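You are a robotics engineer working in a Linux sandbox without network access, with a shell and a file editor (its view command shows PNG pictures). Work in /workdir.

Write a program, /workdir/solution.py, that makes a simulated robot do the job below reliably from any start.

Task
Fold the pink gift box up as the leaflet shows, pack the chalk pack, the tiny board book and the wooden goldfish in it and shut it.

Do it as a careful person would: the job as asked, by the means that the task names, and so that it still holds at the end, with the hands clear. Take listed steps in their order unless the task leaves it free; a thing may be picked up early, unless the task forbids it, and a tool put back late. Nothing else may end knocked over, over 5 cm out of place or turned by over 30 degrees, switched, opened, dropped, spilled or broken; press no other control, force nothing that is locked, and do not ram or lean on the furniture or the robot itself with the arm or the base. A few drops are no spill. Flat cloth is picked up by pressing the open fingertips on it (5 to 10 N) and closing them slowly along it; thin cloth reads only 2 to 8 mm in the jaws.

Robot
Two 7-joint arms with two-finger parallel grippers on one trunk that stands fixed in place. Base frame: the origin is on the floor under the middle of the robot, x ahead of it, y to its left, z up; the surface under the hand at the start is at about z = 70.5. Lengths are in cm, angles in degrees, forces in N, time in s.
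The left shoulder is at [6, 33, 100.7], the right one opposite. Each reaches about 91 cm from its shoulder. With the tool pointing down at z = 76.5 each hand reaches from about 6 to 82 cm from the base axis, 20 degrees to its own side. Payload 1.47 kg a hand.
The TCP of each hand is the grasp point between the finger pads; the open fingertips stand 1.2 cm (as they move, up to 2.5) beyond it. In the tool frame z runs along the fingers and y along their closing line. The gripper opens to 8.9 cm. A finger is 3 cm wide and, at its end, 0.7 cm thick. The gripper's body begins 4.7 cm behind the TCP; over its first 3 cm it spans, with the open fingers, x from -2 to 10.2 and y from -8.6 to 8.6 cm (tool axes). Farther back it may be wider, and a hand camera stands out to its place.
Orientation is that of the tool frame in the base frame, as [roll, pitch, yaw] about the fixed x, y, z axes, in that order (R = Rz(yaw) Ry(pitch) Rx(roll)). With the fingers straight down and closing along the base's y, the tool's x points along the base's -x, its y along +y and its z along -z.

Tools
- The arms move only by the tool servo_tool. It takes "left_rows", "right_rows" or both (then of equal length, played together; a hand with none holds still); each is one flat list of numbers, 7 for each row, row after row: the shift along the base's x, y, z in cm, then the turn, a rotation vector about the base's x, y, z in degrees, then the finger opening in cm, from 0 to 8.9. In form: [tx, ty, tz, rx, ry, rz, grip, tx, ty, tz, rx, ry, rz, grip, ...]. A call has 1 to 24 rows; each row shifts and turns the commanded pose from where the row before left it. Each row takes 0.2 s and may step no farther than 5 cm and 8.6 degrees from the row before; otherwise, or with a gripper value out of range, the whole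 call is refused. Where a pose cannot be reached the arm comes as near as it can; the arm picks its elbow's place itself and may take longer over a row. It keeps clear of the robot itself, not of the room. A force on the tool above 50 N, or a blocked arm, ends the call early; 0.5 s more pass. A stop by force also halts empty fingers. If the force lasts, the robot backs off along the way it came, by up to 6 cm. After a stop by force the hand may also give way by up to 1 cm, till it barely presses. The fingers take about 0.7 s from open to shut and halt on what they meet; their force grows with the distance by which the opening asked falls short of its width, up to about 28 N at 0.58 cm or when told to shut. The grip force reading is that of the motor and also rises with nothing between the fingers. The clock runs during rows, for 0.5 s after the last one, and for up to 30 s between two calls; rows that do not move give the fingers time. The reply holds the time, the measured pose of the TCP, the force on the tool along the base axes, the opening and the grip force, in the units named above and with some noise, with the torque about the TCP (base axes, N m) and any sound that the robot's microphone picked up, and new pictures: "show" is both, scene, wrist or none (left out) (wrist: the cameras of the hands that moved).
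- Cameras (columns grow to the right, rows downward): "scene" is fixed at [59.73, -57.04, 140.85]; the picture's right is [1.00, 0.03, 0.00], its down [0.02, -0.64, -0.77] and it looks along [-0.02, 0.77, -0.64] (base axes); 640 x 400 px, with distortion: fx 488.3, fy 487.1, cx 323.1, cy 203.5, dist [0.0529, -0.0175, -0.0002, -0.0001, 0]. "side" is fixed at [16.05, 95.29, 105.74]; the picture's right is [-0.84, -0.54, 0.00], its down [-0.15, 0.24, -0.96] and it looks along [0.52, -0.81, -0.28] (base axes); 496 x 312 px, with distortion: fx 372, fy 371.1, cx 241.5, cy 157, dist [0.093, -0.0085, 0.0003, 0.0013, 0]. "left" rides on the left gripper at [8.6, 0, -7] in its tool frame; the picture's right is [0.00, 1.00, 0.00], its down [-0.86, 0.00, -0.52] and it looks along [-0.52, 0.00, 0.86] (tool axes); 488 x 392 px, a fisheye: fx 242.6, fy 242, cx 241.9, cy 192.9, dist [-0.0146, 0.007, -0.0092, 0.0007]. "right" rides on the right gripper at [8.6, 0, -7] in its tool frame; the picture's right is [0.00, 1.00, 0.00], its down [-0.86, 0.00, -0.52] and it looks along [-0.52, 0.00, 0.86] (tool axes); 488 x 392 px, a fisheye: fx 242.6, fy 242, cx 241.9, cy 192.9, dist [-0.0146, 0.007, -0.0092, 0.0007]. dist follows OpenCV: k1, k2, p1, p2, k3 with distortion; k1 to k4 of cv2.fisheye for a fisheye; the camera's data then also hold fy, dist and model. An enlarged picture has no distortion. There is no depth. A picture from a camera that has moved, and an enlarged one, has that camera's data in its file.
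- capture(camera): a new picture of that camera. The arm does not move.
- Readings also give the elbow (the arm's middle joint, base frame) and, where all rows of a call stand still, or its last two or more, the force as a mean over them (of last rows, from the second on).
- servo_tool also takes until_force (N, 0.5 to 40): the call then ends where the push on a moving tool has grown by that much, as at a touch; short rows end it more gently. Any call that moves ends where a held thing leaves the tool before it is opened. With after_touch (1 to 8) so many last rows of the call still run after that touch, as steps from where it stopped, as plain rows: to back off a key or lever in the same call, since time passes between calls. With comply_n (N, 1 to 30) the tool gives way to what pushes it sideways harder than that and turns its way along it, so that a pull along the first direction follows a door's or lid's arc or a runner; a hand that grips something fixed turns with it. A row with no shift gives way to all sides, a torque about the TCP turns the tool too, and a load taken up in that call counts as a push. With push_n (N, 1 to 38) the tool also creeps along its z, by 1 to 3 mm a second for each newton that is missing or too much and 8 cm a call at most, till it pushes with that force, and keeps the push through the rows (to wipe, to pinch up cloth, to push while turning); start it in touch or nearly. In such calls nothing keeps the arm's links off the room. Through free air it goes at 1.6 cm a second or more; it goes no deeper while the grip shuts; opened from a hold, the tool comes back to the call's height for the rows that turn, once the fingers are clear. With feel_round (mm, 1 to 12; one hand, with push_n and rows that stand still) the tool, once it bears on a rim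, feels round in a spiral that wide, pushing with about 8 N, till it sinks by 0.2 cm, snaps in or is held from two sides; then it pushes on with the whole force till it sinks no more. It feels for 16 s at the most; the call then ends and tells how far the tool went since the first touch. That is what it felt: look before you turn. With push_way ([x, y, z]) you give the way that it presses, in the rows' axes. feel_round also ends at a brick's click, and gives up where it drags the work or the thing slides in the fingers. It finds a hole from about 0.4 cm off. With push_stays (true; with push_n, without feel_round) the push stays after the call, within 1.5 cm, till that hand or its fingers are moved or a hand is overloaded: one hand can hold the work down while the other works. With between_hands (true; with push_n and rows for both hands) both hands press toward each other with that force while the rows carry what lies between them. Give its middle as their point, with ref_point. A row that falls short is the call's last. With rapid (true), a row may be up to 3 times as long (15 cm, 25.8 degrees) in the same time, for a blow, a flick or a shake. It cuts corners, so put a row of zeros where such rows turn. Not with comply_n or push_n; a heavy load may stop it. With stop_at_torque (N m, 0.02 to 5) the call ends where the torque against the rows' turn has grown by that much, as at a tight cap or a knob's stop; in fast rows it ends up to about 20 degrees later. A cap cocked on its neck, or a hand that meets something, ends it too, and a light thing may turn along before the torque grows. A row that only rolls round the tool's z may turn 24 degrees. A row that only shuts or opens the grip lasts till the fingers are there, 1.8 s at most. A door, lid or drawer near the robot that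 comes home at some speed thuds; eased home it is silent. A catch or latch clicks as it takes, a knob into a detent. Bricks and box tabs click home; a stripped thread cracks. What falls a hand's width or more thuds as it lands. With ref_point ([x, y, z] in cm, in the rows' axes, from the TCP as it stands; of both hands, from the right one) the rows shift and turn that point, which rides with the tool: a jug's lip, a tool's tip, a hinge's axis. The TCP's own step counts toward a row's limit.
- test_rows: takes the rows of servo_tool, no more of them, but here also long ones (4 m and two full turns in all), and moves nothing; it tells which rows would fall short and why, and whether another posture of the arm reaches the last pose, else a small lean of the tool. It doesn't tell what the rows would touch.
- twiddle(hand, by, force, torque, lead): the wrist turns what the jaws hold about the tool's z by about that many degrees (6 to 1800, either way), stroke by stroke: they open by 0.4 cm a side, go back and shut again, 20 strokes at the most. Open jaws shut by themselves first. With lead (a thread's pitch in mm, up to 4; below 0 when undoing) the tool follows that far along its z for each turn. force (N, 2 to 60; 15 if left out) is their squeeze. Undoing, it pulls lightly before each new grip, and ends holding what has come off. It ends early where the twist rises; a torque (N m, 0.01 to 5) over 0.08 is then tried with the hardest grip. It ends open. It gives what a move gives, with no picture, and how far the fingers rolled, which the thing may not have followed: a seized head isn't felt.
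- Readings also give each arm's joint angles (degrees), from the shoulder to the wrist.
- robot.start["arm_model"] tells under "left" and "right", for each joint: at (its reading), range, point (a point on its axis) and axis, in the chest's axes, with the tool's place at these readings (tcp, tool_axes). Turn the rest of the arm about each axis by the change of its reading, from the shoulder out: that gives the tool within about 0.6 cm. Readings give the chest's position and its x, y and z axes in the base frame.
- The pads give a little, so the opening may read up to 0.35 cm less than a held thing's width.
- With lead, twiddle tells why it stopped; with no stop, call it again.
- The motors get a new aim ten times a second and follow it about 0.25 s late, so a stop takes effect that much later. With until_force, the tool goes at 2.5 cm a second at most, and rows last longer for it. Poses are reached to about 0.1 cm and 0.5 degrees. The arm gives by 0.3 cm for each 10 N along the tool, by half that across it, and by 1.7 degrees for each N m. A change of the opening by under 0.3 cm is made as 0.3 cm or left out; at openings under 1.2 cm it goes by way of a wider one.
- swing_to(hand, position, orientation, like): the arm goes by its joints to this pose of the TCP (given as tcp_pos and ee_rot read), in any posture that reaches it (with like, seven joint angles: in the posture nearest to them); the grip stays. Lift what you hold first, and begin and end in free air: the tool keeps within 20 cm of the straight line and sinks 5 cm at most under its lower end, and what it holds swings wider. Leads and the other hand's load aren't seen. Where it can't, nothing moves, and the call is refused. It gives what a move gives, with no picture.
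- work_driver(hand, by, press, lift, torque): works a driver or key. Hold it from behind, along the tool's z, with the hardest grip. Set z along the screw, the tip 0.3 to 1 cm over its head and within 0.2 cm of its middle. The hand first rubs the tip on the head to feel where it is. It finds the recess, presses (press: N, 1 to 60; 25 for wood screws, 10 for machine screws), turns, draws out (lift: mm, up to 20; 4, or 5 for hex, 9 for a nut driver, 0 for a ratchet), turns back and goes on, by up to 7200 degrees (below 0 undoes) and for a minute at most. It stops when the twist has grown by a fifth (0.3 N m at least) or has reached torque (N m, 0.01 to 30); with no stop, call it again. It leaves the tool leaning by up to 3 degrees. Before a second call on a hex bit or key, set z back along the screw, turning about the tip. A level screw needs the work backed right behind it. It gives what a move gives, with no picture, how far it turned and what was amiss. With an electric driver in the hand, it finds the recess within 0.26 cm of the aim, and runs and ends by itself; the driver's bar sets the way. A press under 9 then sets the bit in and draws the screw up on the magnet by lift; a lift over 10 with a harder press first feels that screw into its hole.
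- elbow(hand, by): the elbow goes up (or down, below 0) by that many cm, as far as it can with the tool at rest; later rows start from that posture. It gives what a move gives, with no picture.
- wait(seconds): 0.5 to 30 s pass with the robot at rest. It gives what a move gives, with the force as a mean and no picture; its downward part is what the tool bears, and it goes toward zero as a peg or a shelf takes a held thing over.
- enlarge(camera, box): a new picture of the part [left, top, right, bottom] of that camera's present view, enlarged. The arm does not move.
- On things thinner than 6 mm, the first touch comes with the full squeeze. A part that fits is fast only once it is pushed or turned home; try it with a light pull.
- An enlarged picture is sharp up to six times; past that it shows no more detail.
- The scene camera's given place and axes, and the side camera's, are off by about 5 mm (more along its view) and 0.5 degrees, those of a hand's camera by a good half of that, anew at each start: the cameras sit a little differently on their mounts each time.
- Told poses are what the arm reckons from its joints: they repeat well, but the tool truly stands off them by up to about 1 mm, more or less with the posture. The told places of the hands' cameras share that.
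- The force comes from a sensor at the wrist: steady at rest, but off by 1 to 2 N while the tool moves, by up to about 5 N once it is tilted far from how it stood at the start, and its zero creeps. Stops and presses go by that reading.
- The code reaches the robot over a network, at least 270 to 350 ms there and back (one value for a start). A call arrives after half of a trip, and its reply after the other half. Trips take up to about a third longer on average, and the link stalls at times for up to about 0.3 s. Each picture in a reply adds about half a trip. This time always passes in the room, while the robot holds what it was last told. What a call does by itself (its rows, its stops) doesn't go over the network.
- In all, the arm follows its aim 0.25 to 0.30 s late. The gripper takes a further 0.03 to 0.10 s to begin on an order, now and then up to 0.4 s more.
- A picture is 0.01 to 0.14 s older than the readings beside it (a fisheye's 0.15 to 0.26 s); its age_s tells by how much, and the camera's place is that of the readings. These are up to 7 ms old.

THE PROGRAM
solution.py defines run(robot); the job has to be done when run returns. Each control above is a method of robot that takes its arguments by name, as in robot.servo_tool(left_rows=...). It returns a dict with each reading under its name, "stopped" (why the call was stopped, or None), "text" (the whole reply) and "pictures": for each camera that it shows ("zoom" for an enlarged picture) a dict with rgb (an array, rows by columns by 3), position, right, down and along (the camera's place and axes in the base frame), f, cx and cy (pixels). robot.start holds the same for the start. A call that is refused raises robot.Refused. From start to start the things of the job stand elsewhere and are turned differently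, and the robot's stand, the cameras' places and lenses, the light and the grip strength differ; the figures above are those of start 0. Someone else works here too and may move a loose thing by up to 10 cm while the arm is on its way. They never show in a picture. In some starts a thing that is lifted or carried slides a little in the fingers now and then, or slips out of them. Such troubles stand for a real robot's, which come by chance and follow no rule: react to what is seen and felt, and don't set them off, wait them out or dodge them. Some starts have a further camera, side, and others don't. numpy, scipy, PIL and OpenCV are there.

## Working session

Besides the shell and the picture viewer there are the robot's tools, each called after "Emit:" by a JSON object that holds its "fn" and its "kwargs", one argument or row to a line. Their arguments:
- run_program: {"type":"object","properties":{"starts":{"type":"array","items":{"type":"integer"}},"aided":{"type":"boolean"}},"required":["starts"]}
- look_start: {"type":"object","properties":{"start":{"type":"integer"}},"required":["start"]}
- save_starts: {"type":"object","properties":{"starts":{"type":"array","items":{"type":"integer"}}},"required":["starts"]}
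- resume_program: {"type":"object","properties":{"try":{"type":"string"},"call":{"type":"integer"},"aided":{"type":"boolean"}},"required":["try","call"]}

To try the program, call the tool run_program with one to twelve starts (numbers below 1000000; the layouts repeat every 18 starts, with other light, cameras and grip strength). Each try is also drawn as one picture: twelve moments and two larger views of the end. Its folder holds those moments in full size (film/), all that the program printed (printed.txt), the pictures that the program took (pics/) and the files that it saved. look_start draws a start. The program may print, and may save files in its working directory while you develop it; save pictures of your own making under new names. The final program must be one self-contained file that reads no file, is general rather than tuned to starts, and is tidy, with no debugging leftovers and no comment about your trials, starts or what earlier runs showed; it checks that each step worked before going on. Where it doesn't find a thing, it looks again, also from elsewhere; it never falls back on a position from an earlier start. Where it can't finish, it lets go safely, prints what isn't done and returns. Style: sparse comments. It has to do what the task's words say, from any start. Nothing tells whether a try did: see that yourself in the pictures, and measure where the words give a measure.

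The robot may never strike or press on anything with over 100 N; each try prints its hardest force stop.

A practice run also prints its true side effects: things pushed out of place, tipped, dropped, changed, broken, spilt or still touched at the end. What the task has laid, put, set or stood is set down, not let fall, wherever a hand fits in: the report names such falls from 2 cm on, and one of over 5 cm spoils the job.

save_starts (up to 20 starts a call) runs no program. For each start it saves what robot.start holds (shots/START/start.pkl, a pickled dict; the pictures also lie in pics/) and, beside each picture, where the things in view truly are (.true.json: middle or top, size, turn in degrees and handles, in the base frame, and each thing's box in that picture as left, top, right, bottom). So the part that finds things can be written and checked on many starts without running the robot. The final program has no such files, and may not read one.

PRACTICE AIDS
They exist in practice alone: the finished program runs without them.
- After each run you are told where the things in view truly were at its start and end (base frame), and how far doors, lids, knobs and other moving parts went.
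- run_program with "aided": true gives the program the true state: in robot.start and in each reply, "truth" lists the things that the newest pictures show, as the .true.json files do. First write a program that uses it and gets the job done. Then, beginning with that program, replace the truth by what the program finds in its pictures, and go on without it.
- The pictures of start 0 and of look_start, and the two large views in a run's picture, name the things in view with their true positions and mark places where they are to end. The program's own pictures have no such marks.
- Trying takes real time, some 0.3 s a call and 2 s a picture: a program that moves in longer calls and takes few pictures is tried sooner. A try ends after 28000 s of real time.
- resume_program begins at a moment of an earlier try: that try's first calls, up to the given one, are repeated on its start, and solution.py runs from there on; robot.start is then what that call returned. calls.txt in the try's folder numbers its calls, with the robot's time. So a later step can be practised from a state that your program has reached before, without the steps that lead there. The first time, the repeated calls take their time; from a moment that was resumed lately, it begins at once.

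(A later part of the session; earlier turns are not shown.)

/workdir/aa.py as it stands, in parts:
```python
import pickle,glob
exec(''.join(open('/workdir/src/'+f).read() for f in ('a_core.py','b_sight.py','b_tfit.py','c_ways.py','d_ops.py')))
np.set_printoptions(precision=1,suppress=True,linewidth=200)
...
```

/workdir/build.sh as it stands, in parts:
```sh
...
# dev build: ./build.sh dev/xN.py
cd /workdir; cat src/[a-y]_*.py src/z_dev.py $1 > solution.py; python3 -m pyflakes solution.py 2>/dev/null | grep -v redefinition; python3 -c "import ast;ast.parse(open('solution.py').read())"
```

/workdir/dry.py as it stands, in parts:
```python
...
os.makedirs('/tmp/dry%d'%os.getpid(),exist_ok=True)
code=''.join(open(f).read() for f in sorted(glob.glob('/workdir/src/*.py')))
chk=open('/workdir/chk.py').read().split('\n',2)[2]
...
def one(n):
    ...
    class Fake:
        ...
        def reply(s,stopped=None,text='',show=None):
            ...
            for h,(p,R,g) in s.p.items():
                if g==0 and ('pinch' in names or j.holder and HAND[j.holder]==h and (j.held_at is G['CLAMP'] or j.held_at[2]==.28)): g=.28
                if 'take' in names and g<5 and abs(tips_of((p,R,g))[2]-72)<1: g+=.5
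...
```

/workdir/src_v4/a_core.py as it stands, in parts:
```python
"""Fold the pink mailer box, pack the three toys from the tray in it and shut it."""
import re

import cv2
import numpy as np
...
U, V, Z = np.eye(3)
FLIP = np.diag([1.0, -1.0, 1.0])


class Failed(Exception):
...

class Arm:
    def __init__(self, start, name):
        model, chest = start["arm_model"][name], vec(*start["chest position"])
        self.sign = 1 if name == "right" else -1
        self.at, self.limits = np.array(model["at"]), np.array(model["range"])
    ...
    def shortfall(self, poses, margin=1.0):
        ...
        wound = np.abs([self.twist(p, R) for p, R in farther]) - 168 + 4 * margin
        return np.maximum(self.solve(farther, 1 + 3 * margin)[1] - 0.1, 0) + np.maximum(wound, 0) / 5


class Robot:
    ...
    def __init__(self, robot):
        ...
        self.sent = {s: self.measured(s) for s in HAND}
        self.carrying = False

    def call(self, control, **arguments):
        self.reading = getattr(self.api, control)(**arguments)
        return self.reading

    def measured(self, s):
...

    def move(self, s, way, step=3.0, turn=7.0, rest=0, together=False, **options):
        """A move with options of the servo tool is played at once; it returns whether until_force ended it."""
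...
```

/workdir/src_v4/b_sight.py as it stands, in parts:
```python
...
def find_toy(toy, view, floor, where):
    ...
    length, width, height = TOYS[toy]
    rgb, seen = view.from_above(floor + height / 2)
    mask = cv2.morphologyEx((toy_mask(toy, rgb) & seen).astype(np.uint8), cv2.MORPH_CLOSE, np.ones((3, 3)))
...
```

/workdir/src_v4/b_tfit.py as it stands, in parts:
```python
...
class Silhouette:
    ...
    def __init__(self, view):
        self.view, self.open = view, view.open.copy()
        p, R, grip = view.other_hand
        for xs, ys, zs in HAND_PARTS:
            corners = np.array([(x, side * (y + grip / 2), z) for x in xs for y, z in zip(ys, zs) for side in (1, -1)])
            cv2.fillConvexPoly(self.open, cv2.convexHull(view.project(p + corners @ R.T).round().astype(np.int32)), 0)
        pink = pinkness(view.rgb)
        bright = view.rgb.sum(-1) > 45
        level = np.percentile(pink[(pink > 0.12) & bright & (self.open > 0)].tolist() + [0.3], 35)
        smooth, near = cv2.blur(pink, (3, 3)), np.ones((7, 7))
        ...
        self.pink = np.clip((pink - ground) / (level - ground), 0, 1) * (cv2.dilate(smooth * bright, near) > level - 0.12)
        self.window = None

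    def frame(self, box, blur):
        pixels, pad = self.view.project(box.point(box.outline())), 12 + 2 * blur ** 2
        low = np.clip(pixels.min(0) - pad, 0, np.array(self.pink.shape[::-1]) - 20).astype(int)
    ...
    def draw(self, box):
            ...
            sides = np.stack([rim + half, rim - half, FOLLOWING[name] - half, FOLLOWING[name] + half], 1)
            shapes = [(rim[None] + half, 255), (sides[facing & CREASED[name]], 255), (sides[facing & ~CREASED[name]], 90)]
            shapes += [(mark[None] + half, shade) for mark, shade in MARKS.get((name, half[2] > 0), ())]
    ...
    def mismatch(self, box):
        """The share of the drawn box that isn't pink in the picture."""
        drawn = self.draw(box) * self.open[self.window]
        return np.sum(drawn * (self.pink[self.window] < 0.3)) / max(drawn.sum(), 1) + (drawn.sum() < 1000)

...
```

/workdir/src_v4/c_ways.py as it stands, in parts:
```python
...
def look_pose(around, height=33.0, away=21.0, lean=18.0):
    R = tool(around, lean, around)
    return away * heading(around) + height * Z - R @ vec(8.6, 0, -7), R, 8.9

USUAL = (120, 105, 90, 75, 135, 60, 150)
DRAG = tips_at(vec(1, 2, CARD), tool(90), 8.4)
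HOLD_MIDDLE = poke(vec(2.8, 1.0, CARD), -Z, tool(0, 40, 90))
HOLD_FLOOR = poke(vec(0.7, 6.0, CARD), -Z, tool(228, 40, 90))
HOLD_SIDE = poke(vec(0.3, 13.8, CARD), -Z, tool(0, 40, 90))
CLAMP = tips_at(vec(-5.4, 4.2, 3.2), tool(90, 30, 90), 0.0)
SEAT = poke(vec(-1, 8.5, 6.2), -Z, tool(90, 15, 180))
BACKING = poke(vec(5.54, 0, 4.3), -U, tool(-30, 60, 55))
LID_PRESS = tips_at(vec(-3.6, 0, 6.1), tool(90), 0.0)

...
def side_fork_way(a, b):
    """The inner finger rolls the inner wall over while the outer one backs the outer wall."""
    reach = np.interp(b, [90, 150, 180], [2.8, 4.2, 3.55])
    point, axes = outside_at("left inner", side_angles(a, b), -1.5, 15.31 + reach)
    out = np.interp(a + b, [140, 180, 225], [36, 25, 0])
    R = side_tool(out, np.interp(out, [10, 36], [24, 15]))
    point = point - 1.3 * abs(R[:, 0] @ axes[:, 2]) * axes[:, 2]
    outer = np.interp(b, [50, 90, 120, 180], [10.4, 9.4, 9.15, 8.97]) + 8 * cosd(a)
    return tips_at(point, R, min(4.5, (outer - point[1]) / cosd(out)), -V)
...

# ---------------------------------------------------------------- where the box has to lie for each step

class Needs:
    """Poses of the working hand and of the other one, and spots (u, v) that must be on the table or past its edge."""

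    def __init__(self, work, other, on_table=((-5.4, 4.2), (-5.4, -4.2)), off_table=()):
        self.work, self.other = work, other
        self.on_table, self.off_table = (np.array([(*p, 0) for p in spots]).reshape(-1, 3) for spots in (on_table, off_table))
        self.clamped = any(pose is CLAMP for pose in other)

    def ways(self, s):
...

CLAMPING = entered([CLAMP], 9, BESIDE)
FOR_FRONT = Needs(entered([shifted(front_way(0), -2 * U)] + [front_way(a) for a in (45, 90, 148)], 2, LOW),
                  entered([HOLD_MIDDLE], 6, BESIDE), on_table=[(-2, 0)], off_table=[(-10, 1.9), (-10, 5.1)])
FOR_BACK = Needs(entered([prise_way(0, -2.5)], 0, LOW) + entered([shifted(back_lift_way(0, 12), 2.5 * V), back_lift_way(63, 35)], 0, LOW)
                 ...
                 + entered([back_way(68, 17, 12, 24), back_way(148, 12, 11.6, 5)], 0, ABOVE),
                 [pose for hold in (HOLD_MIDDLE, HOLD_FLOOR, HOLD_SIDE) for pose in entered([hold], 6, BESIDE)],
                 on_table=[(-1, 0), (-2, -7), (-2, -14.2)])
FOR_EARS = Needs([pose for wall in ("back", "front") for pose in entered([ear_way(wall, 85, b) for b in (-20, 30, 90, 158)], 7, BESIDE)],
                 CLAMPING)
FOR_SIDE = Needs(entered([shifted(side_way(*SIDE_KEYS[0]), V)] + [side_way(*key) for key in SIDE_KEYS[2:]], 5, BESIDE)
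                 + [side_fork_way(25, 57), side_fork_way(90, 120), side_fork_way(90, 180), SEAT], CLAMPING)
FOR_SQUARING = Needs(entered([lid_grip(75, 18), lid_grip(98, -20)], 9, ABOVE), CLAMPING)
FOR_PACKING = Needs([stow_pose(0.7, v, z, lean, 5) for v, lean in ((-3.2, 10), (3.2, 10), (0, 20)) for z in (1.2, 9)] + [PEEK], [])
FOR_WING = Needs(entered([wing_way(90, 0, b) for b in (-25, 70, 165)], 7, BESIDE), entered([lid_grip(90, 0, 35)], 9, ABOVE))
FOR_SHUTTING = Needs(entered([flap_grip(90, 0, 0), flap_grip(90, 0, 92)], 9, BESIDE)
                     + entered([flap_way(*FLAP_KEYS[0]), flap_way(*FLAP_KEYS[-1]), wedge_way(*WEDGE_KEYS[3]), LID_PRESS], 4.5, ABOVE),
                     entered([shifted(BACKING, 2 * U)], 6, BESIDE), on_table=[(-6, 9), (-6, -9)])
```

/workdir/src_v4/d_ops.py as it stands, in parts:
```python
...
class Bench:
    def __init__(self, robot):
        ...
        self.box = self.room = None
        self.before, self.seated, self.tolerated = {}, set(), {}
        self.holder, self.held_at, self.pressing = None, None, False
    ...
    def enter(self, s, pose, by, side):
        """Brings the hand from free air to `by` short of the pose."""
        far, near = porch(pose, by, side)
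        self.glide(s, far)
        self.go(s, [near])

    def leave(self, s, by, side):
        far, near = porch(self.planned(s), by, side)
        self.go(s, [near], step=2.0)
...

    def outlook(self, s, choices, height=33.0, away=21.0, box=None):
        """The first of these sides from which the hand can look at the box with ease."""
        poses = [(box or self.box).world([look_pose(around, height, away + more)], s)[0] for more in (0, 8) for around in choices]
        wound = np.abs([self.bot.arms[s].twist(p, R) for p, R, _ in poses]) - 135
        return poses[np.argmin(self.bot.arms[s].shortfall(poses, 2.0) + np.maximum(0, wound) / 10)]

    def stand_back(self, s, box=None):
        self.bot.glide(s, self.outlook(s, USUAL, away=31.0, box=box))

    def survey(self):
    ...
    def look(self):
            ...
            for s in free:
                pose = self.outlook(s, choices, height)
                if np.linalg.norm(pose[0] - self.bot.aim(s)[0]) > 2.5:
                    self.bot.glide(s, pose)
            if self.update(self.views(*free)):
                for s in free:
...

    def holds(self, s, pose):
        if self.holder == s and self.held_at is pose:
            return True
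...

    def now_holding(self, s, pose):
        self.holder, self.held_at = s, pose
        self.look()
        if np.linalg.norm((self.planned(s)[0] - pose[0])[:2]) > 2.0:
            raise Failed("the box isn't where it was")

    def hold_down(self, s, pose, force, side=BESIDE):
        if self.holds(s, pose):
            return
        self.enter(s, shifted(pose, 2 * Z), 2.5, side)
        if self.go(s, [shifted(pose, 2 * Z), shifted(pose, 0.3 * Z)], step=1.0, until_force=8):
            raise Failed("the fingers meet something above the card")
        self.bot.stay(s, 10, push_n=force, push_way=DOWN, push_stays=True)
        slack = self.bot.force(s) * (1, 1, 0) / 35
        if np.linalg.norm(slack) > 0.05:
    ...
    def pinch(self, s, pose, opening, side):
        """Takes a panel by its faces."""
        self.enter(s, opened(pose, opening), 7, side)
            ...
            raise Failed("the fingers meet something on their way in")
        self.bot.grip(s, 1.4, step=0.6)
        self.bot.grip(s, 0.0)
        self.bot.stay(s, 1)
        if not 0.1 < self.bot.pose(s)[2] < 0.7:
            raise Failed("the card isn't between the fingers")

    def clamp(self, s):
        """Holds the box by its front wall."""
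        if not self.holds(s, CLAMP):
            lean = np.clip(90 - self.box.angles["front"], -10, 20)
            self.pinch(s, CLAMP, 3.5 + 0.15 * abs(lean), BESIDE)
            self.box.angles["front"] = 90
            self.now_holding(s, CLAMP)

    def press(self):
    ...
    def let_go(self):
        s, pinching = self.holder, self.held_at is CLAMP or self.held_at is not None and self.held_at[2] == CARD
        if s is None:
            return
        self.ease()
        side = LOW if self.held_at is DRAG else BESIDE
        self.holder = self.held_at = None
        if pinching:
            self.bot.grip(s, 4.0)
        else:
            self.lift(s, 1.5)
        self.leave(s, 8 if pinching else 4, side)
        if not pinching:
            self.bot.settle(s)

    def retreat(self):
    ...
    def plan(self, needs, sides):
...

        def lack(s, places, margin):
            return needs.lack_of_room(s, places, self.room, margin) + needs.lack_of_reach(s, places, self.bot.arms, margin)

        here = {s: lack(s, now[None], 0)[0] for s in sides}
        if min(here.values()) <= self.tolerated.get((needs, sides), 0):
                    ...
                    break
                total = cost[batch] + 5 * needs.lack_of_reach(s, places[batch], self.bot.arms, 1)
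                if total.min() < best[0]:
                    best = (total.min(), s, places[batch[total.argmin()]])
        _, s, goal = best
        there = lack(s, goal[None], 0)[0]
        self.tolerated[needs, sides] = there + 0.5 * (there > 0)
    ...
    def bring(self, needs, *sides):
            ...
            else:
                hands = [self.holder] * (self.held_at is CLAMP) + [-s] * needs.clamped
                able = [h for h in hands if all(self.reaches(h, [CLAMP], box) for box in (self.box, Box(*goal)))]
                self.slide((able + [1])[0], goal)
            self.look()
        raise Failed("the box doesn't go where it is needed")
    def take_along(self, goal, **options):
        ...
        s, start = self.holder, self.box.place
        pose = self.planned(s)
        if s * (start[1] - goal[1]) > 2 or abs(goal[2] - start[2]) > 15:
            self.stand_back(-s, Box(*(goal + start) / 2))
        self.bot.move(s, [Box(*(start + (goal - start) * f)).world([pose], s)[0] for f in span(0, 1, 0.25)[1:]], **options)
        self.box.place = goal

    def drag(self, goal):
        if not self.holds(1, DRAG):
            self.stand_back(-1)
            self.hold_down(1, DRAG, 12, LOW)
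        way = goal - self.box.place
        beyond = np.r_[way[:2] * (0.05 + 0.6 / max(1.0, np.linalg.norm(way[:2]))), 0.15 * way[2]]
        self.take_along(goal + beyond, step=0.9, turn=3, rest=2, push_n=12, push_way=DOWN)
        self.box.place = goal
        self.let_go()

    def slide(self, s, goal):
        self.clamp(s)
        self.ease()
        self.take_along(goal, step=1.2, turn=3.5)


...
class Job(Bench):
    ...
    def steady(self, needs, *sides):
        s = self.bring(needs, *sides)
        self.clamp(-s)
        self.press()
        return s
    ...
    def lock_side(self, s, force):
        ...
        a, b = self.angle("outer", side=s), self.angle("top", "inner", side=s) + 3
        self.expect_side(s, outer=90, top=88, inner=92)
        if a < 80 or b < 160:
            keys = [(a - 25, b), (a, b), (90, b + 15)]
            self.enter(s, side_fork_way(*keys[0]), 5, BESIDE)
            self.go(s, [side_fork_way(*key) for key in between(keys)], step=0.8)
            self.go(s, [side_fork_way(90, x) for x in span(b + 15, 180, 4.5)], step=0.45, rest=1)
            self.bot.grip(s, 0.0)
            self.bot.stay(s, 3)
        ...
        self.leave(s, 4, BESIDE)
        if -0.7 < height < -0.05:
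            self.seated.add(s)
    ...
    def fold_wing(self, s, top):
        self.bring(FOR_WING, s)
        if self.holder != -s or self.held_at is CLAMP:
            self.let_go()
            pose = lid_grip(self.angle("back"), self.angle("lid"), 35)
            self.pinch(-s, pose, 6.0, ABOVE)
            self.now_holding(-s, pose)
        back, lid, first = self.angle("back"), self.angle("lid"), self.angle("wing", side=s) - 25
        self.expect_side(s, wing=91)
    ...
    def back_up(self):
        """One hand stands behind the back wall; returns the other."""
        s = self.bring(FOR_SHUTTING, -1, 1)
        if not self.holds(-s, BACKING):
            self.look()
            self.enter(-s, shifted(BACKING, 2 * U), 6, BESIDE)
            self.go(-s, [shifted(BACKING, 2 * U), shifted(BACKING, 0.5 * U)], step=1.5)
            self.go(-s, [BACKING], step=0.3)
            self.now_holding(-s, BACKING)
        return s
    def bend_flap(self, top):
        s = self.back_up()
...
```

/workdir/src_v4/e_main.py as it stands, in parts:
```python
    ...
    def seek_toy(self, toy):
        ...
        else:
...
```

```bash
cd /workdir; cat > /tmp/e1.py <<'E'
import sys; sys.path.insert(0,'/workdir')
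from sub import sub
sub('a_core.py',
('import re\n','import re\nfrom collections import namedtuple\n'),
('''class Arm:
    def __init__''','''class Arm:
    GIRTH = vec(8, 8, 9, 9, 8, 6, 4.5, 6)

    def __init__'''),
('''        return np.maximum(self.solve(farther, 1 + 3 * margin)[1] - 0.1, 0) + np.maximum(wound, 0) / 5
''','''        across = [21 + 1.6 * margin - np.linalg.norm((p - 20 * R[:, 2] - FLIP @ self.shoulder)[:2]) for p, R, _ in poses]
        return np.maximum(0, [self.solve(farther, 1 + 3 * margin)[1] - 0.1, wound / 5, across]).sum(0)

    def balls(self, poses):
        """For each pose, the middles of balls of radius GIRTH that stand for the arm and its hand."""
        p, R, joints, _ = self.forward(self.solve(poses)[0])
        shoulder, elbow, wrist = joints[:, 0], joints[:, 3], joints[:, 5]
        return np.stack([(shoulder + elbow) / 2, elbow, 0.65 * elbow + 0.35 * wrist, 0.3 * elbow + 0.7 * wrist,
                         wrist, joints[:, 6], p - 9 * R[..., 2], p + R @ CAMERA], 1)
'''),
('''FLIP = np.diag([1.0, -1.0, 1.0])
''','''FLIP = np.diag([1.0, -1.0, 1.0])
CAMERA = np.array([8.6, 0, -7])
'''),
('''        self.carrying = False

    def call(self, control, **arguments):
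        self.reading = getattr(self.api, control)(**arguments)
        return self.reading
''','''        self.carrying, self.clicks = False, 0

    def call(self, control, **arguments):
        self.reading = getattr(self.api, control)(**arguments)
        self.clicks += "".join(re.findall("heard:.*", self.reading["text"])).count("click")
        return self.reading
'''),
('''    def move(self, s, way''','''    def crowding(self, s, poses, others):
        """Zero for each pose in which this arm keeps well clear of the other one in all of its poses."""
        mine, theirs = self.arms[s].balls(poses), self.arms[-s].balls(others)
        gaps = np.linalg.norm(mine[:, None, :, None] - theirs[:, None], axis=-1) - Arm.GIRTH - Arm.GIRTH[:, None]
        return np.maximum(0, 7 - gaps.min((1, 2, 3)))

    def move(self, s, way'''))
sub('c_ways.py',
('R @ vec(8.6, 0, -7)','R @ CAMERA'),
('''DRAG = tips_at(vec(1, 2, CARD), tool(90), 8.4)
HOLD_MIDDLE = poke(vec(2.8, 1.0, CARD), -Z, tool(0, 40, 90))
HOLD_FLOOR = poke(vec(0.7, 6.0, CARD), -Z, tool(228, 40, 90))
HOLD_SIDE = poke(vec(0.3, 13.8, CARD), -Z, tool(0, 40, 90))
CLAMP = tips_at(vec(-5.4, 4.2, 3.2), tool(90, 30, 90), 0.0)
SEAT = poke(vec(-1, 8.5, 6.2), -Z, tool(90, 15, 180))
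BACKING = poke(vec(5.54, 0, 4.3), -U, tool(-30, 60, 55))
''','''SEAT = poke(vec(-1, 8.5, 6.2), -Z, tool(90, 15, 180))
'''),
('''    """The inner finger rolls the inner wall over while the outer one backs the outer wall."""
    reach = np.interp(b, [90, 150, 180], [2.8, 4.2, 3.55])
    point, axes = outside_at("left inner", side_angles(a, b), -1.5, 15.31 + reach)
''','''    """The outer finger backs the outer wall; the inner one presses the wall's top flat, then rolls the inner wall over."""
    reach = np.interp(b, [75, 100, 120, 145, 180], [3.0, 0.9, 0.9, 2.7, 3.55])
    point, axes = outside_at("left inner", side_angles(a, b), -1.5, 15.31 + reach)
    point = point - np.interp(b, [88, 110, 120, 140], [0, 0.5, 0.5, 0]) * Z
'''),
('np.interp(b, [50, 90, 120, 180], [10.4, 9.4, 9.15, 8.97])','np.interp(b, [60, 80, 120, 180], [9.6, 9.15, 9.15, 8.97])'),
('''# ---------------------------------------------------------------- where the box has to lie for each step

class Needs:
    """Poses of the working hand and of the other one, and spots (u, v) that must be on the table or past its edge."""

    def __init__(self, work, other, on_table=((-5.4, 4.2), (-5.4, -4.2)), off_table=()):
        self.work, self.other = work, other
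''','''# How the other hand holds the box, and from which side it comes; a hold with an opening is a pinch.
Hold = namedtuple("Hold", "pose side opening", defaults=(BESIDE, None))
DRAG = Hold(tips_at(vec(1, 2, CARD), tool(90), 8.4), LOW)
HOLD_MIDDLE = Hold(poke(vec(2.8, 1.0, CARD), -Z, tool(0, 40, 90)))
HOLD_FLOOR = Hold(poke(vec(0.7, 6.0, CARD), -Z, tool(228, 40, 90)))
HOLD_SIDE = Hold(poke(vec(0.3, 13.8, CARD), -Z, tool(0, 40, 90)))
CLAMP = Hold(tips_at(vec(-5.4, 4.2, 3.2), tool(90, 30, 90), CARD), BESIDE, 3.5)
SIDE_CLAMP = Hold(tips_at(vec(-0.7, 8.5, 4.5), tool(0, 47, 180), 0.9), BESIDE, 3.5)
LID_CLAMP = Hold(lid_grip(90, 0, 35), ABOVE, 6.0)
BACKING = Hold(poke(vec(5.54, 0, 4.3), -U, tool(-30, 60, 55)))


# ---------------------------------------------------------------- where the box has to lie for each step

class Needs:
    """Poses of the working hand, holds of the other one, and spots (u, v) that must be on the table or past its edge."""

    def __init__(self, work, holds, on_table=((-5.4, 4.2), (-5.4, -4.2)), off_table=()):
        self.work, self.holds = work, holds
        self.other = [pose for hold in holds for pose in entered([hold.pose], 8 if hold.opening else 6, hold.side)]
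'''),
('''        self.clamped = any(pose is CLAMP for pose in other)
''',''),
('CLAMPING = entered([CLAMP], 9, BESIDE)\n',''),
('entered([HOLD_MIDDLE], 6, BESIDE), on_table','[HOLD_MIDDLE], on_table'),
('''                 [pose for hold in (HOLD_MIDDLE, HOLD_FLOOR, HOLD_SIDE) for pose in entered([hold], 6, BESIDE)],
                 on_table''','''                 [HOLD_MIDDLE, HOLD_FLOOR, HOLD_SIDE], on_table'''),
('''                 CLAMPING)
FOR_SIDE''','''                 [CLAMP])
FOR_SIDE'''),
('SEAT], CLAMPING)','SEAT], [CLAMP])'),
('9, ABOVE), CLAMPING)','9, ABOVE), [CLAMP])'),
('entered([lid_grip(90, 0, 35)], 9, ABOVE))','[LID_CLAMP])'),
('''FOR_SHUTTING = Needs(entered([flap_grip(90, 0, 0), flap_grip(90, 0, 92)], 9, BESIDE)
                     + entered([flap_way(*FLAP_KEYS[0]), flap_way(*FLAP_KEYS[-1]), wedge_way(*WEDGE_KEYS[3]), LID_PRESS], 4.5, ABOVE),
                     entered([shifted(BACKING, 2 * U)], 6, BESIDE), on_table=[(-6, 9), (-6, -9)])''',
'''FOR_FLAP = Needs(entered([flap_grip(90, 0, 0), flap_grip(90, 0, 92)], 9, BESIDE), [SIDE_CLAMP])
FOR_SHUTTING = Needs(entered([flap_way(*FLAP_KEYS[0]), flap_way(*FLAP_KEYS[-1]), wedge_way(*WEDGE_KEYS[3]), LID_PRESS], 4.5, ABOVE),
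                     [BACKING._replace(pose=shifted(BACKING.pose, 2 * U))], on_table=[(-5.5, 9), (-5.5, -9)])'''))
sub('d_ops.py',
('self.before, self.seated, self.tolerated = {}, set(), {}','self.before, self.seated, self.tolerated, self.caution = {}, set(), {}, 0.0'),
('''        far, near = porch(pose, by, side)
        self.glide(s, far)
''','''        far, near = porch(pose, by, side)
        way = self.box.world([far, near, pose], s)
        if self.holder is None and self.bot.crowding(-s, [self.bot.aim(-s)], way).any():
            self.stand_back(-s, way)
        self.glide(s, far)
'''),
('''    def outlook(self, s, choices, height=33.0, away=21.0, box=None):
        """The first of these sides from which the hand can look at the box with ease."""
        poses = [(box or self.box).world([look_pose(around, height, away + more)], s)[0] for more in (0, 8) for around in choices]
        wound = np.abs([self.bot.arms[s].twist(p, R) for p, R, _ in poses]) - 135
        return poses[np.argmin(self.bot.arms[s].shortfall(poses, 2.0) + np.maximum(0, wound) / 10)]

    def stand_back(self, s, box=None):
        self.bot.glide(s, self.outlook(s, USUAL, away=31.0, box=box))
''','''    def outlook(self, s, choices=USUAL, height=33.0, away=21.0, box=None, others=None):
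        """The first of these sides from which the hand can look at the box with ease, clear of the other arm."""
        poses = (box or self.box).world([look_pose(around, height, away + more) for more in (0, 8, 16) for around in choices], s)
        wound = np.abs([self.bot.arms[s].twist(p, R) for p, R, _ in poses]) - 135
        crowded = self.bot.crowding(s, poses, others or [self.bot.aim(-s)])
        return poses[np.argmin(self.bot.arms[s].shortfall(poses, 2.0) + np.maximum(0, wound) / 10 + crowded)]

    def go_to_look(self, s, pose):
        if np.linalg.norm(pose[0] - self.bot.aim(s)[0]) > 2.5:
            self.bot.glide(s, pose)

    def stand_back(self, s, others, box=None):
        self.go_to_look(s, self.outlook(s, box=box, others=others + [self.bot.aim(-s)]))
'''),
('y - 48','y - 55'),
('''                pose = self.outlook(s, choices, height)
                if np.linalg.norm(pose[0] - self.bot.aim(s)[0]) > 2.5:
                    self.bot.glide(s, pose)
''','''                self.go_to_look(s, self.outlook(s, choices, height))
'''),
('''    def holds(self, s, pose):
        if self.holder == s and self.held_at is pose:''','''    def holds(self, s, hold):
        if self.holder == s and self.held_at is hold:'''),
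('''    def now_holding(self, s, pose):
        self.holder, self.held_at = s, pose
        self.look()
        if np.linalg.norm((self.planned(s)[0] - pose[0])[:2]) > 2.0:
            raise Failed("the box isn't where it was")

    def hold_down(self, s, pose, force, side=BESIDE):
        if self.holds(s, pose):
            return
        self.enter(s, shifted(pose, 2 * Z), 2.5, side)
        if self.go(s, [shifted(pose, 2 * Z), shifted(pose, 0.3 * Z)], step=1.0, until_force=8):''',
'''    def now_holding(self, s, hold):
        self.holder, self.held_at, meant = s, hold, self.planned(s)[0]
        self.look()
        if np.linalg.norm((self.planned(s)[0] - meant)[:2]) > 2.0:
            raise Failed("the box isn't where it was")

    def hold_down(self, s, hold, force):
        if self.holds(s, hold):
            return
        self.enter(s, shifted(hold.pose, 2 * Z), 2.5, hold.side)
        if self.go(s, [shifted(hold.pose, 2 * Z), shifted(hold.pose, 0.3 * Z)], step=1.0, until_force=8):'''),
('''push_stays=True)
        self.now_holding(s, pose)''','''push_stays=True)
        self.now_holding(s, hold)'''),
('''        """Takes a panel by its faces."""''','''        """Takes a panel by its faces; the pose's own opening is its thickness."""'''),
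('self.bot.grip(s, 1.4, step=0.6)','self.bot.grip(s, pose[2] + 1.1, step=0.6)'),
('if not 0.1 < self.bot.pose(s)[2] < 0.7:','if not -0.2 < self.bot.pose(s)[2] - pose[2] < 0.4:'),
('''    def clamp(self, s):
        """Holds the box by its front wall."""
        if not self.holds(s, CLAMP):
            lean = np.clip(90 - self.box.angles["front"], -10, 20)
            self.pinch(s, CLAMP, 3.5 + 0.15 * abs(lean), BESIDE)
            self.box.angles["front"] = 90
            self.now_holding(s, CLAMP)
''','''    def clamp(self, s, hold):
        if self.holds(s, hold):
            return
        angles = self.box.angles
        pose = lid_grip(angles["back"], angles["lid"], 35) if hold is LID_CLAMP else hold.pose
        self.pinch(s, pose, hold.opening + 0.15 * min(20, abs(90 - angles["front"])), hold.side)
        if hold is CLAMP:
            angles["front"] = 90
        self.now_holding(s, hold)
'''),
('''        s, pinching = self.holder, self.held_at is CLAMP or self.held_at is not None and self.held_at[2] == CARD
        if s is None:
            return
        self.ease()
        side = LOW if self.held_at is DRAG else BESIDE
        self.holder = self.held_at = None
        if pinching:
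            self.bot.grip(s, 4.0)
        else:
            self.lift(s, 1.5)
        self.leave(s, 8 if pinching else 4, side)
        if not pinching:
            self.bot.settle(s)
''','''        s, hold = self.holder, self.held_at
        if s is None:
            return
        self.ease()
        self.holder = self.held_at = None
        if hold.opening:
            self.bot.grip(s, 4.0)
            self.leave(s, 8, hold.side)
        else:
            self.lift(s, 1.5)
            self.leave(s, 4, hold.side)
            self.bot.settle(s)
'''),
('''        def lack(s, places, margin):
            return needs.lack_of_room(s, places, self.room, margin) + needs.lack_of_reach(s, places, self.bot.arms, margin)

        here = {s: lack(s, now[None], 0)[0] for s in sides}''','''        def lack(s, place):
            return (needs.lack_of_room(s, place[None], self.room, 0) + needs.lack_of_reach(s, place[None], self.bot.arms, self.caution))[0]

        here = {s: lack(s, now) for s in sides}'''),
('self.bot.arms, 1)\n                if total','self.bot.arms, 1 + self.caution)\n                if total'),
('there = lack(s, goal[None], 0)[0]','there = lack(s, goal)'),
('''                hands = [self.holder] * (self.held_at is CLAMP) + [-s] * needs.clamped
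                able = [h for h in hands if all(self.reaches(h, [CLAMP], box) for box in (self.box, Box(*goal)))]
                self.slide((able + [1])[0], goal)
''','''                usual = SIDE_CLAMP if len(self.seated) == 2 else CLAMP
                options = [(self.holder, self.held_at)] + [(-s, hold) for hold in needs.holds] + [(1, usual), (-1, usual)]
                able = ((h, hold) for h, hold in options
                        if h and hold.opening and all(self.reaches(h, [hold.pose], box) for box in (self.box, Box(*goal))))
                self.clamp(*next(able, (1, usual)))
                self.ease()
                self.take_along(goal, step=1.2, turn=3.5)
'''),
('''        pose = self.planned(s)
        if s * (start[1] - goal[1]) > 2 or abs(goal[2] - start[2]) > 15:
            self.stand_back(-s, Box(*(goal + start) / 2))
        self.bot.move(s, [Box(*(start + (goal - start) * f)).world([pose], s)[0] for f in span(0, 1, 0.25)[1:]], **options)
''','''        way = [Box(*(start + (goal - start) * f)).world([self.planned(s)], s)[0] for f in span(0, 1, 0.25)[1:]]
        self.stand_back(-s, way, Box(*goal))
        self.bot.move(s, way, **options)
'''),
('''        if not self.holds(1, DRAG):
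            self.stand_back(-1)
            self.hold_down(1, DRAG, 12, LOW)
        way = goal - self.box.place
        beyond = np.r_[way[:2] * (0.05 + 0.6 / max(1.0, np.linalg.norm(way[:2]))), 0.15 * way[2]]
        self.take_along(goal + beyond, step=0.9, turn=3, rest=2, push_n=12, push_way=DOWN)
        self.box.place = goal
        self.let_go()

    def slide(self, s, goal):
        self.clamp(s)
        self.ease()
        self.take_along(goal, step=1.2, turn=3.5)
''','''        """The fingertips slip a little on the flat blank, so they go beyond the goal."""
        self.hold_down(1, DRAG, 12)
        way = goal - self.box.place
        beyond = np.r_[way[:2] * (0.24 + 0.3 / max(1.0, np.linalg.norm(way[:2]))), 0.2 * way[2]]
        self.take_along(goal + beyond, step=0.9, turn=3, rest=2, push_n=12, push_way=DOWN, push_stays=True)
        self.box.place = goal
'''),
('''        self.clamp(-s)
        self.press()''','''        self.clamp(-s, *needs.holds)
        self.press()'''),
('''            keys = [(a - 25, b), (a, b), (90, b + 15)]
            self.enter(s, side_fork_way(*keys[0]), 5, BESIDE)
            self.go(s, [side_fork_way(*key) for key in between(keys)], step=0.8)
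            self.go(s, [side_fork_way(90, x) for x in span(b + 15, 180, 4.5)], step=0.45, rest=1)
''','''            keys = [(a - 25, min(b, 60)), (a, min(b, 60)), (90, 75)]
            self.enter(s, side_fork_way(*keys[0]), 5, BESIDE)
            self.go(s, [side_fork_way(*key) for key in between(keys)], step=0.8)
            self.go(s, [side_fork_way(90, x) for x in span(75, 115, 4)], step=0.45, rest=2)
            self.go(s, [side_fork_way(90, x) for x in span(115, 180, 4)], step=0.45, rest=1)
'''),
('''        self.expect_side(s, outer=90, top=88, inner=92)
        if a < 80 or b < 160:''','''        standing, clicks = a > 80 and b > 160, self.bot.clicks
        self.expect_side(s, outer=90, top=88, inner=92)
        if not standing:'''),
('''        if -0.7 < height < -0.05:''','''        if self.bot.clicks > clicks + 1 or standing and -0.7 < height < 0:'''),
('''        if self.holder != -s or self.held_at is CLAMP:
            self.let_go()
            pose = lid_grip(self.angle("back"), self.angle("lid"), 35)
            self.pinch(-s, pose, 6.0, ABOVE)
            self.now_holding(-s, pose)
''','''        self.clamp(-s, LID_CLAMP)
'''),
('''        s = self.bring(FOR_SHUTTING, -1, 1)
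        if not self.holds(-s, BACKING):
            self.look()
            self.enter(-s, shifted(BACKING, 2 * U), 6, BESIDE)
            self.go(-s, [shifted(BACKING, 2 * U), shifted(BACKING, 0.5 * U)], step=1.5)
            self.go(-s, [BACKING], step=0.3)
''','''        s = self.bring(FOR_SHUTTING, 1, -1)
        if not self.holds(-s, BACKING):
            self.look()
            self.enter(-s, shifted(BACKING.pose, 2 * U), 6, BESIDE)
            self.go(-s, [shifted(BACKING.pose, 2 * U), shifted(BACKING.pose, 0.5 * U)], step=1.5)
            self.go(-s, [BACKING.pose], step=0.3)
'''),
('''        s = self.back_up()
        back, lid, now''','''        s = self.steady(FOR_FLAP, -1, 1)
        back, lid, now'''))
sub('b_sight.py',('view.from_above(floor + height / 2)','view.from_above(floor + 0.8 * height)'))
sub('e_main.py',
('self.outlook(-1, USUAL, 31.0, 15.0, Box(*spot, 0))','self.outlook(-1, height=31.0, away=15.0, box=Box(*spot, 0))'),
('''        for _ in range(5):
            above, before = opened(shifted(pose, 6 * Z), width + 2.4), pose
            bot.glide(-1, above)
            if self.spot_toy(toy, *self.views(-1)) is None:
                self.seek_toy(toy)
            lean, depth, pose = self.grasp_for(toy)
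            if np.linalg.norm(pose[0] + 6 * Z - bot.aim(-1)[0]) < 1.2 and np.linalg.norm(rotvec(pose[1] @ before[1].T)) < 12:
                break
        else:
            raise Failed("the %s doesn't lie still" % toy)
        wide = opened(pose, width + 2.4)
        bot.move(-1, [shifted(wide, 2.2 * Z)], step=1.5)
        if bot.move(-1, [wide], step=0.4, until_force=5):
            raise Failed("the fingers meet something beside the %s" % toy)
        bot.grip(-1, width - 0.6, step=0.5)
        if abs(bot.pose(-1)[2] - width + 0.1) > 0.42:
            raise Failed("the %s isn't square between the fingers" % toy)
        return lean, depth
''','''        for _ in range(8):
            bot.glide(-1, opened(shifted(pose, 6 * Z), width + 2.4))
            if self.spot_toy(toy, *self.views(-1)) is None:
                self.seek_toy(toy)
            lean, depth, pose = self.grasp_for(toy)
            if np.linalg.norm(pose[0] + 6 * Z - bot.aim(-1)[0]) > 1.2 or np.linalg.norm(rotvec(pose[1] @ bot.aim(-1)[1].T)) > 12:
                continue
            wide = opened(pose, width + 1.7)
            bot.move(-1, [shifted(wide, 2.2 * Z)], step=1.5)
            if bot.move(-1, [wide], step=0.4, until_force=5):
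                self.lift(-1, 0.2)
            short = (bot.aim(-1)[0] - pose[0])[2]
            if short < 0.8:
                bot.grip(-1, width - 0.6, step=0.5)
                if abs(bot.pose(-1)[2] - width + 0.1) < 0.42:
                    return lean, depth - short
                bot.grip(-1, min(8.9, max(width, bot.pose(-1)[2]) + 1.7))
            self.lift(-1, 2)
        raise Failed("the fingers don't get hold of the " + toy)
'''),
('''            self.stand_back(1)
            self.glide''','''            self.stand_back(1, self.box.world([PEEK]))
            self.glide'''),
('''        if tips_of(self.planned(1))[1] < 15 or tips_of(self.planned(1))[2] < HIGH - 1:
            self.stand_back(1)
''','''        self.stand_back(1, self.box.world([PEEK]))
'''),
('''        for attempt in range(5):
            if done():''','''        self.caution = 0.0
        for attempt in range(5):
            if done():'''),
('''                self.retreat()
                self.look()
                if look''','''                if re.search("reach|blocked", str(why)):
                    self.caution += 0.7
                    self.tolerated.clear()
                self.retreat()
                self.look()
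                if look'''))
sub('/workdir/dry.py',
("if g==0 and ('pinch' in names or j.holder and HAND[j.holder]==h and (j.held_at is G['CLAMP'] or j.held_at[2]==.28)): g=.28",
 "if g==0 and 'pinch' in names: f=sys._getframe(1)\n                while g==0 and 'pinch' in names:\n                    if f.f_code.co_name=='pinch': g=f.f_locals['pose'][2]\n                    f=f.f_back\n                if g==0 and j.holder and HAND[j.holder]==h and j.held_at.opening: g=j.held_at.pose[2]"))
sub('z_dev.py',
('''    if control == "swing_to": note("   swing", n, who)''','''    if control == "swing_to": note("   swing", n, who, a["hand"], (np.array(a["like"]) - before[a["hand"] + "_joint angles"]).round().astype(int))'''),
('''    r = _call(self, control, **a); CALLS''','''    before = self.reading; r = _call(self, control, **a); CALLS'''),
('''    if what in STOP: raise SystemExit
''','''    if what in STOP: raise SystemExit
    if RESUME and what != RESUME[2]: return
    RESUME.clear()
'''),
('''_run = run
def run(robot):
    try: _run(robot)''','''_run = run
RESUME = []
def _resume(robot):
    d, n, _ = RESUME; d = "/workdir/runs/" + d
    room, model = pickle.load(open(d + "/room.pkl", "rb")); S = pickle.load(open(d + "/state%04d.pkl" % n, "rb"))
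    for k, v in model.items(): robot.start.setdefault(k, v)
    pickle.dump((room, model), open("room.pkl", "wb"))
    def survey(self):
        self.room = Room.__new__(Room); self.room.__dict__.update(room); self.box = Box(0, 0, 0); self.box.__dict__.update(S.pop("box"))
        self.bot.sent, self.bot.queue, held = S.pop("sent"), S.pop("queue"), S.pop("held")
        self.__dict__.update(S); self.held_at = globals()[held[0]] if self.holder and held else LID_CLAMP if self.holder else None
        CALLS[0] = n; BASE.update(self.box.angles)
        return []
    Bench.survey = survey
def run(robot):
    try: RESUME and _resume(robot); _run(robot)'''))
E
python3 /tmp/e1.py; cp src/z_dev.py /tmp/z.py; ./build.sh /dev/null; for a in "0 1 2 3 4" "5 6 7 8" "9 10 11 12" "13 14 15 16 17"; do (OMP_NUM_THREADS=1 python3 dry.py $a > "/tmp/dry_${a// /_}.txt" 2>&1 &) ; done; python3 vres.py 059 3 26 27 31 39 44 47 50 57; nproc
```

```text
2
```

View /workdir/v/m.jpg

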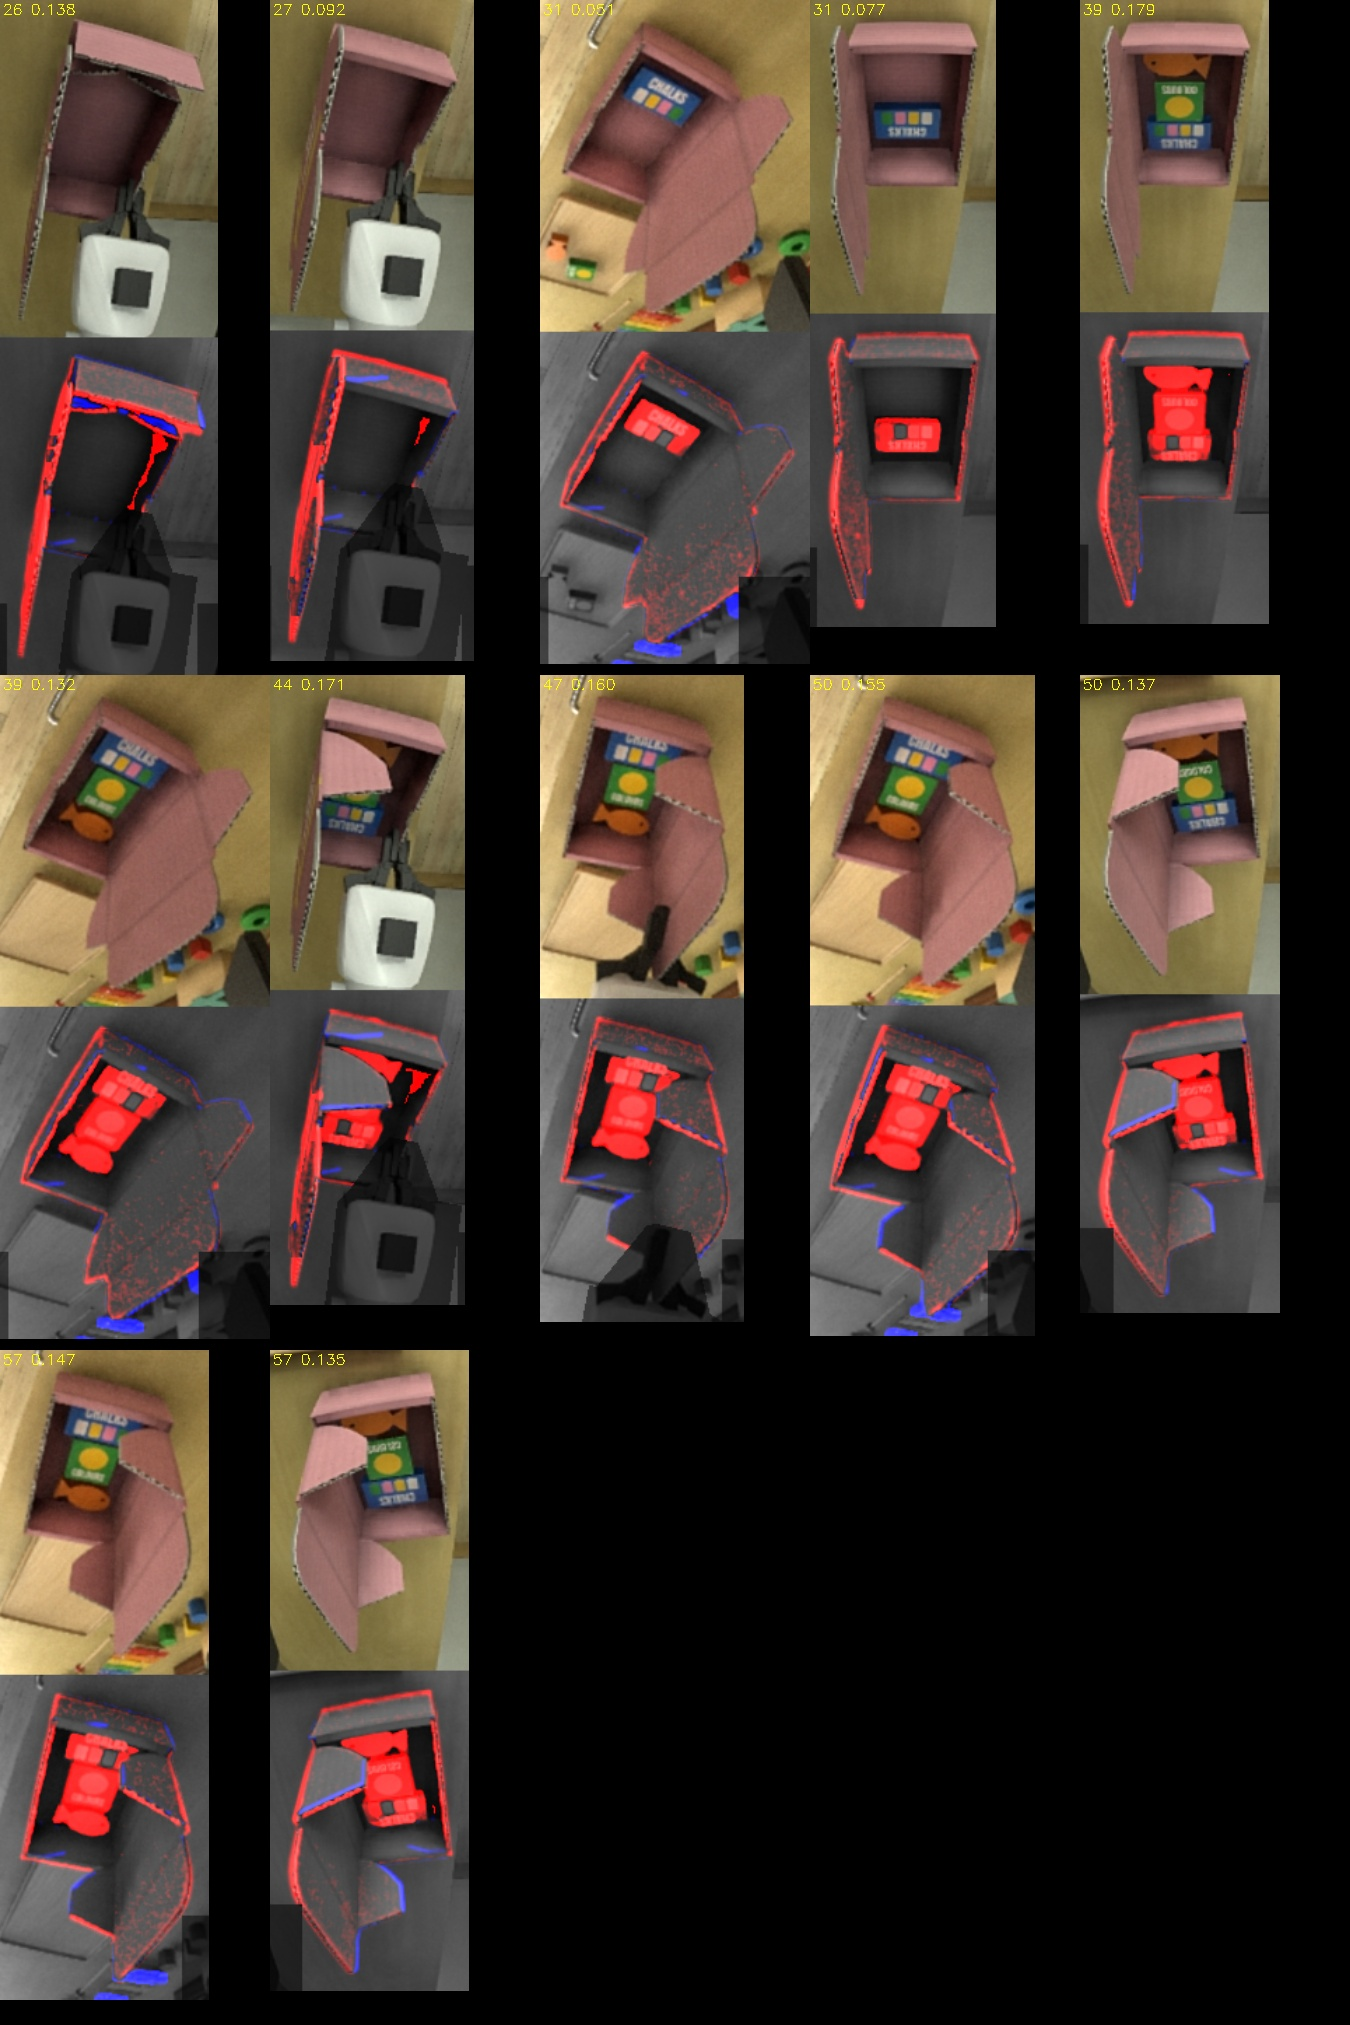

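```bash
cd /workdir; cat > /tmp/e2.py <<'E'
import sys; sys.path.insert(0,'/workdir')
from sub import sub
sub('b_tfit.py',
('''        self.view, self.open = view, view.open.copy()
''','''        self.view, self.clear = view, view.open.copy()
'''),
('''            cv2.fillConvexPoly(self.open, cv2.convexHull(view.project(p + corners @ R.T).round().astype(np.int32)), 0)
''','''            self.blot(self.clear, p + corners @ R.T)
'''),
('bright & (self.open > 0)','bright & (self.clear > 0)'),
('''        self.window = None

    def frame(self, box, blur):
''','''        self.window = self.blur = self.open = None

    def blot(self, mask, points):
        cv2.fillConvexPoly(mask, cv2.convexHull(self.view.project(points).round().astype(np.int32)), 0)

    def frame(self, box, blur):
        """Sets the part of the picture that counts; the inside of the box, dark and holding toys, doesn't."""
        self.open = self.clear.copy()
        if min(box.angles["left outer"], box.angles["right outer"]) > 35 and box.angles["lid"] < 45:
            self.blot(self.open, box.point(np.c_[rectangle(9.4, 15), [5.5] * 4]))
'''),
('''            shapes = [(rim[None] + half, 255), (sides''','''            face = 255 if half[2] > 0 else np.interp(-unit(seen_from - rim.mean(0))[2], [0.05, 0.2], [60, 255])
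            shapes = [(rim[None] + half, face), (sides'''),
('''        drawn = self.draw(box) * self.open[self.window]
        return np.sum(drawn * (self.pink[self.window] < 0.3)) / max(drawn.sum(), 1) + (drawn.sum() < 1000)''',
'''        drawn = (cv2.erode(self.draw(box), np.ones((3, 3))) > 0.95) * self.open[self.window]
        return np.sum(drawn * (self.pink[self.window] < 0.3)) / max(drawn.sum(), 1) + (drawn.sum() < 800)'''))
E
python3 /tmp/e2.py; cat > vfit.py <<'E'
# offline refit: python3 vfit.py RUN START [looks]
from vlib import *
Ls=load(sys.argv[1],sys.argv[2]); pick=list(map(int,sys.argv[3:])); rng=np.random.default_rng(0)
for i,L in Ls.items():
    if len(L['prior'])<5 or pick and i not in pick: continue
    place,angles,before,seated,clamp=L['prior']; B=Bench.__new__(Bench); B.box=Box(*place,angles); B.before=dict(before); B.seated=seated; B.held_at=CLAMP if clamp else None
    t=time.process_time(); ok=B.update(views(L)); t=time.process_time()-t; T=true_box(L); A=true_angles(L['truth'])
    def mm(b):
        out=[]
        for v in views(L): s=Silhouette(v); s.frame(b,1); out.append(s.mismatch(b))
        return max(out)
    bad=min(mm(Box(*(B.box.place+d),B.box.angles)) for d in ((1.5,0,0),(-1.5,0,0),(0,1.5,0),(0,-1.5,0)))
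    print(i,'' if ok else 'UNSEEN','mm %.3f off %.3f'%(mm(B.box),bad),B.box.place-T.place,' '.join('%s=%.0f(%.0f)'%(abbr(k),B.box.angles[k],v) for k,v in A.items() if k in angles and (k in before or abs(B.box.angles[k]-v)>5)),'%.1fs'%t)
E
cat /tmp/dry_*.txt | cut -c1-200 | grep -v swing | head -150
```

```text
(no output)
```

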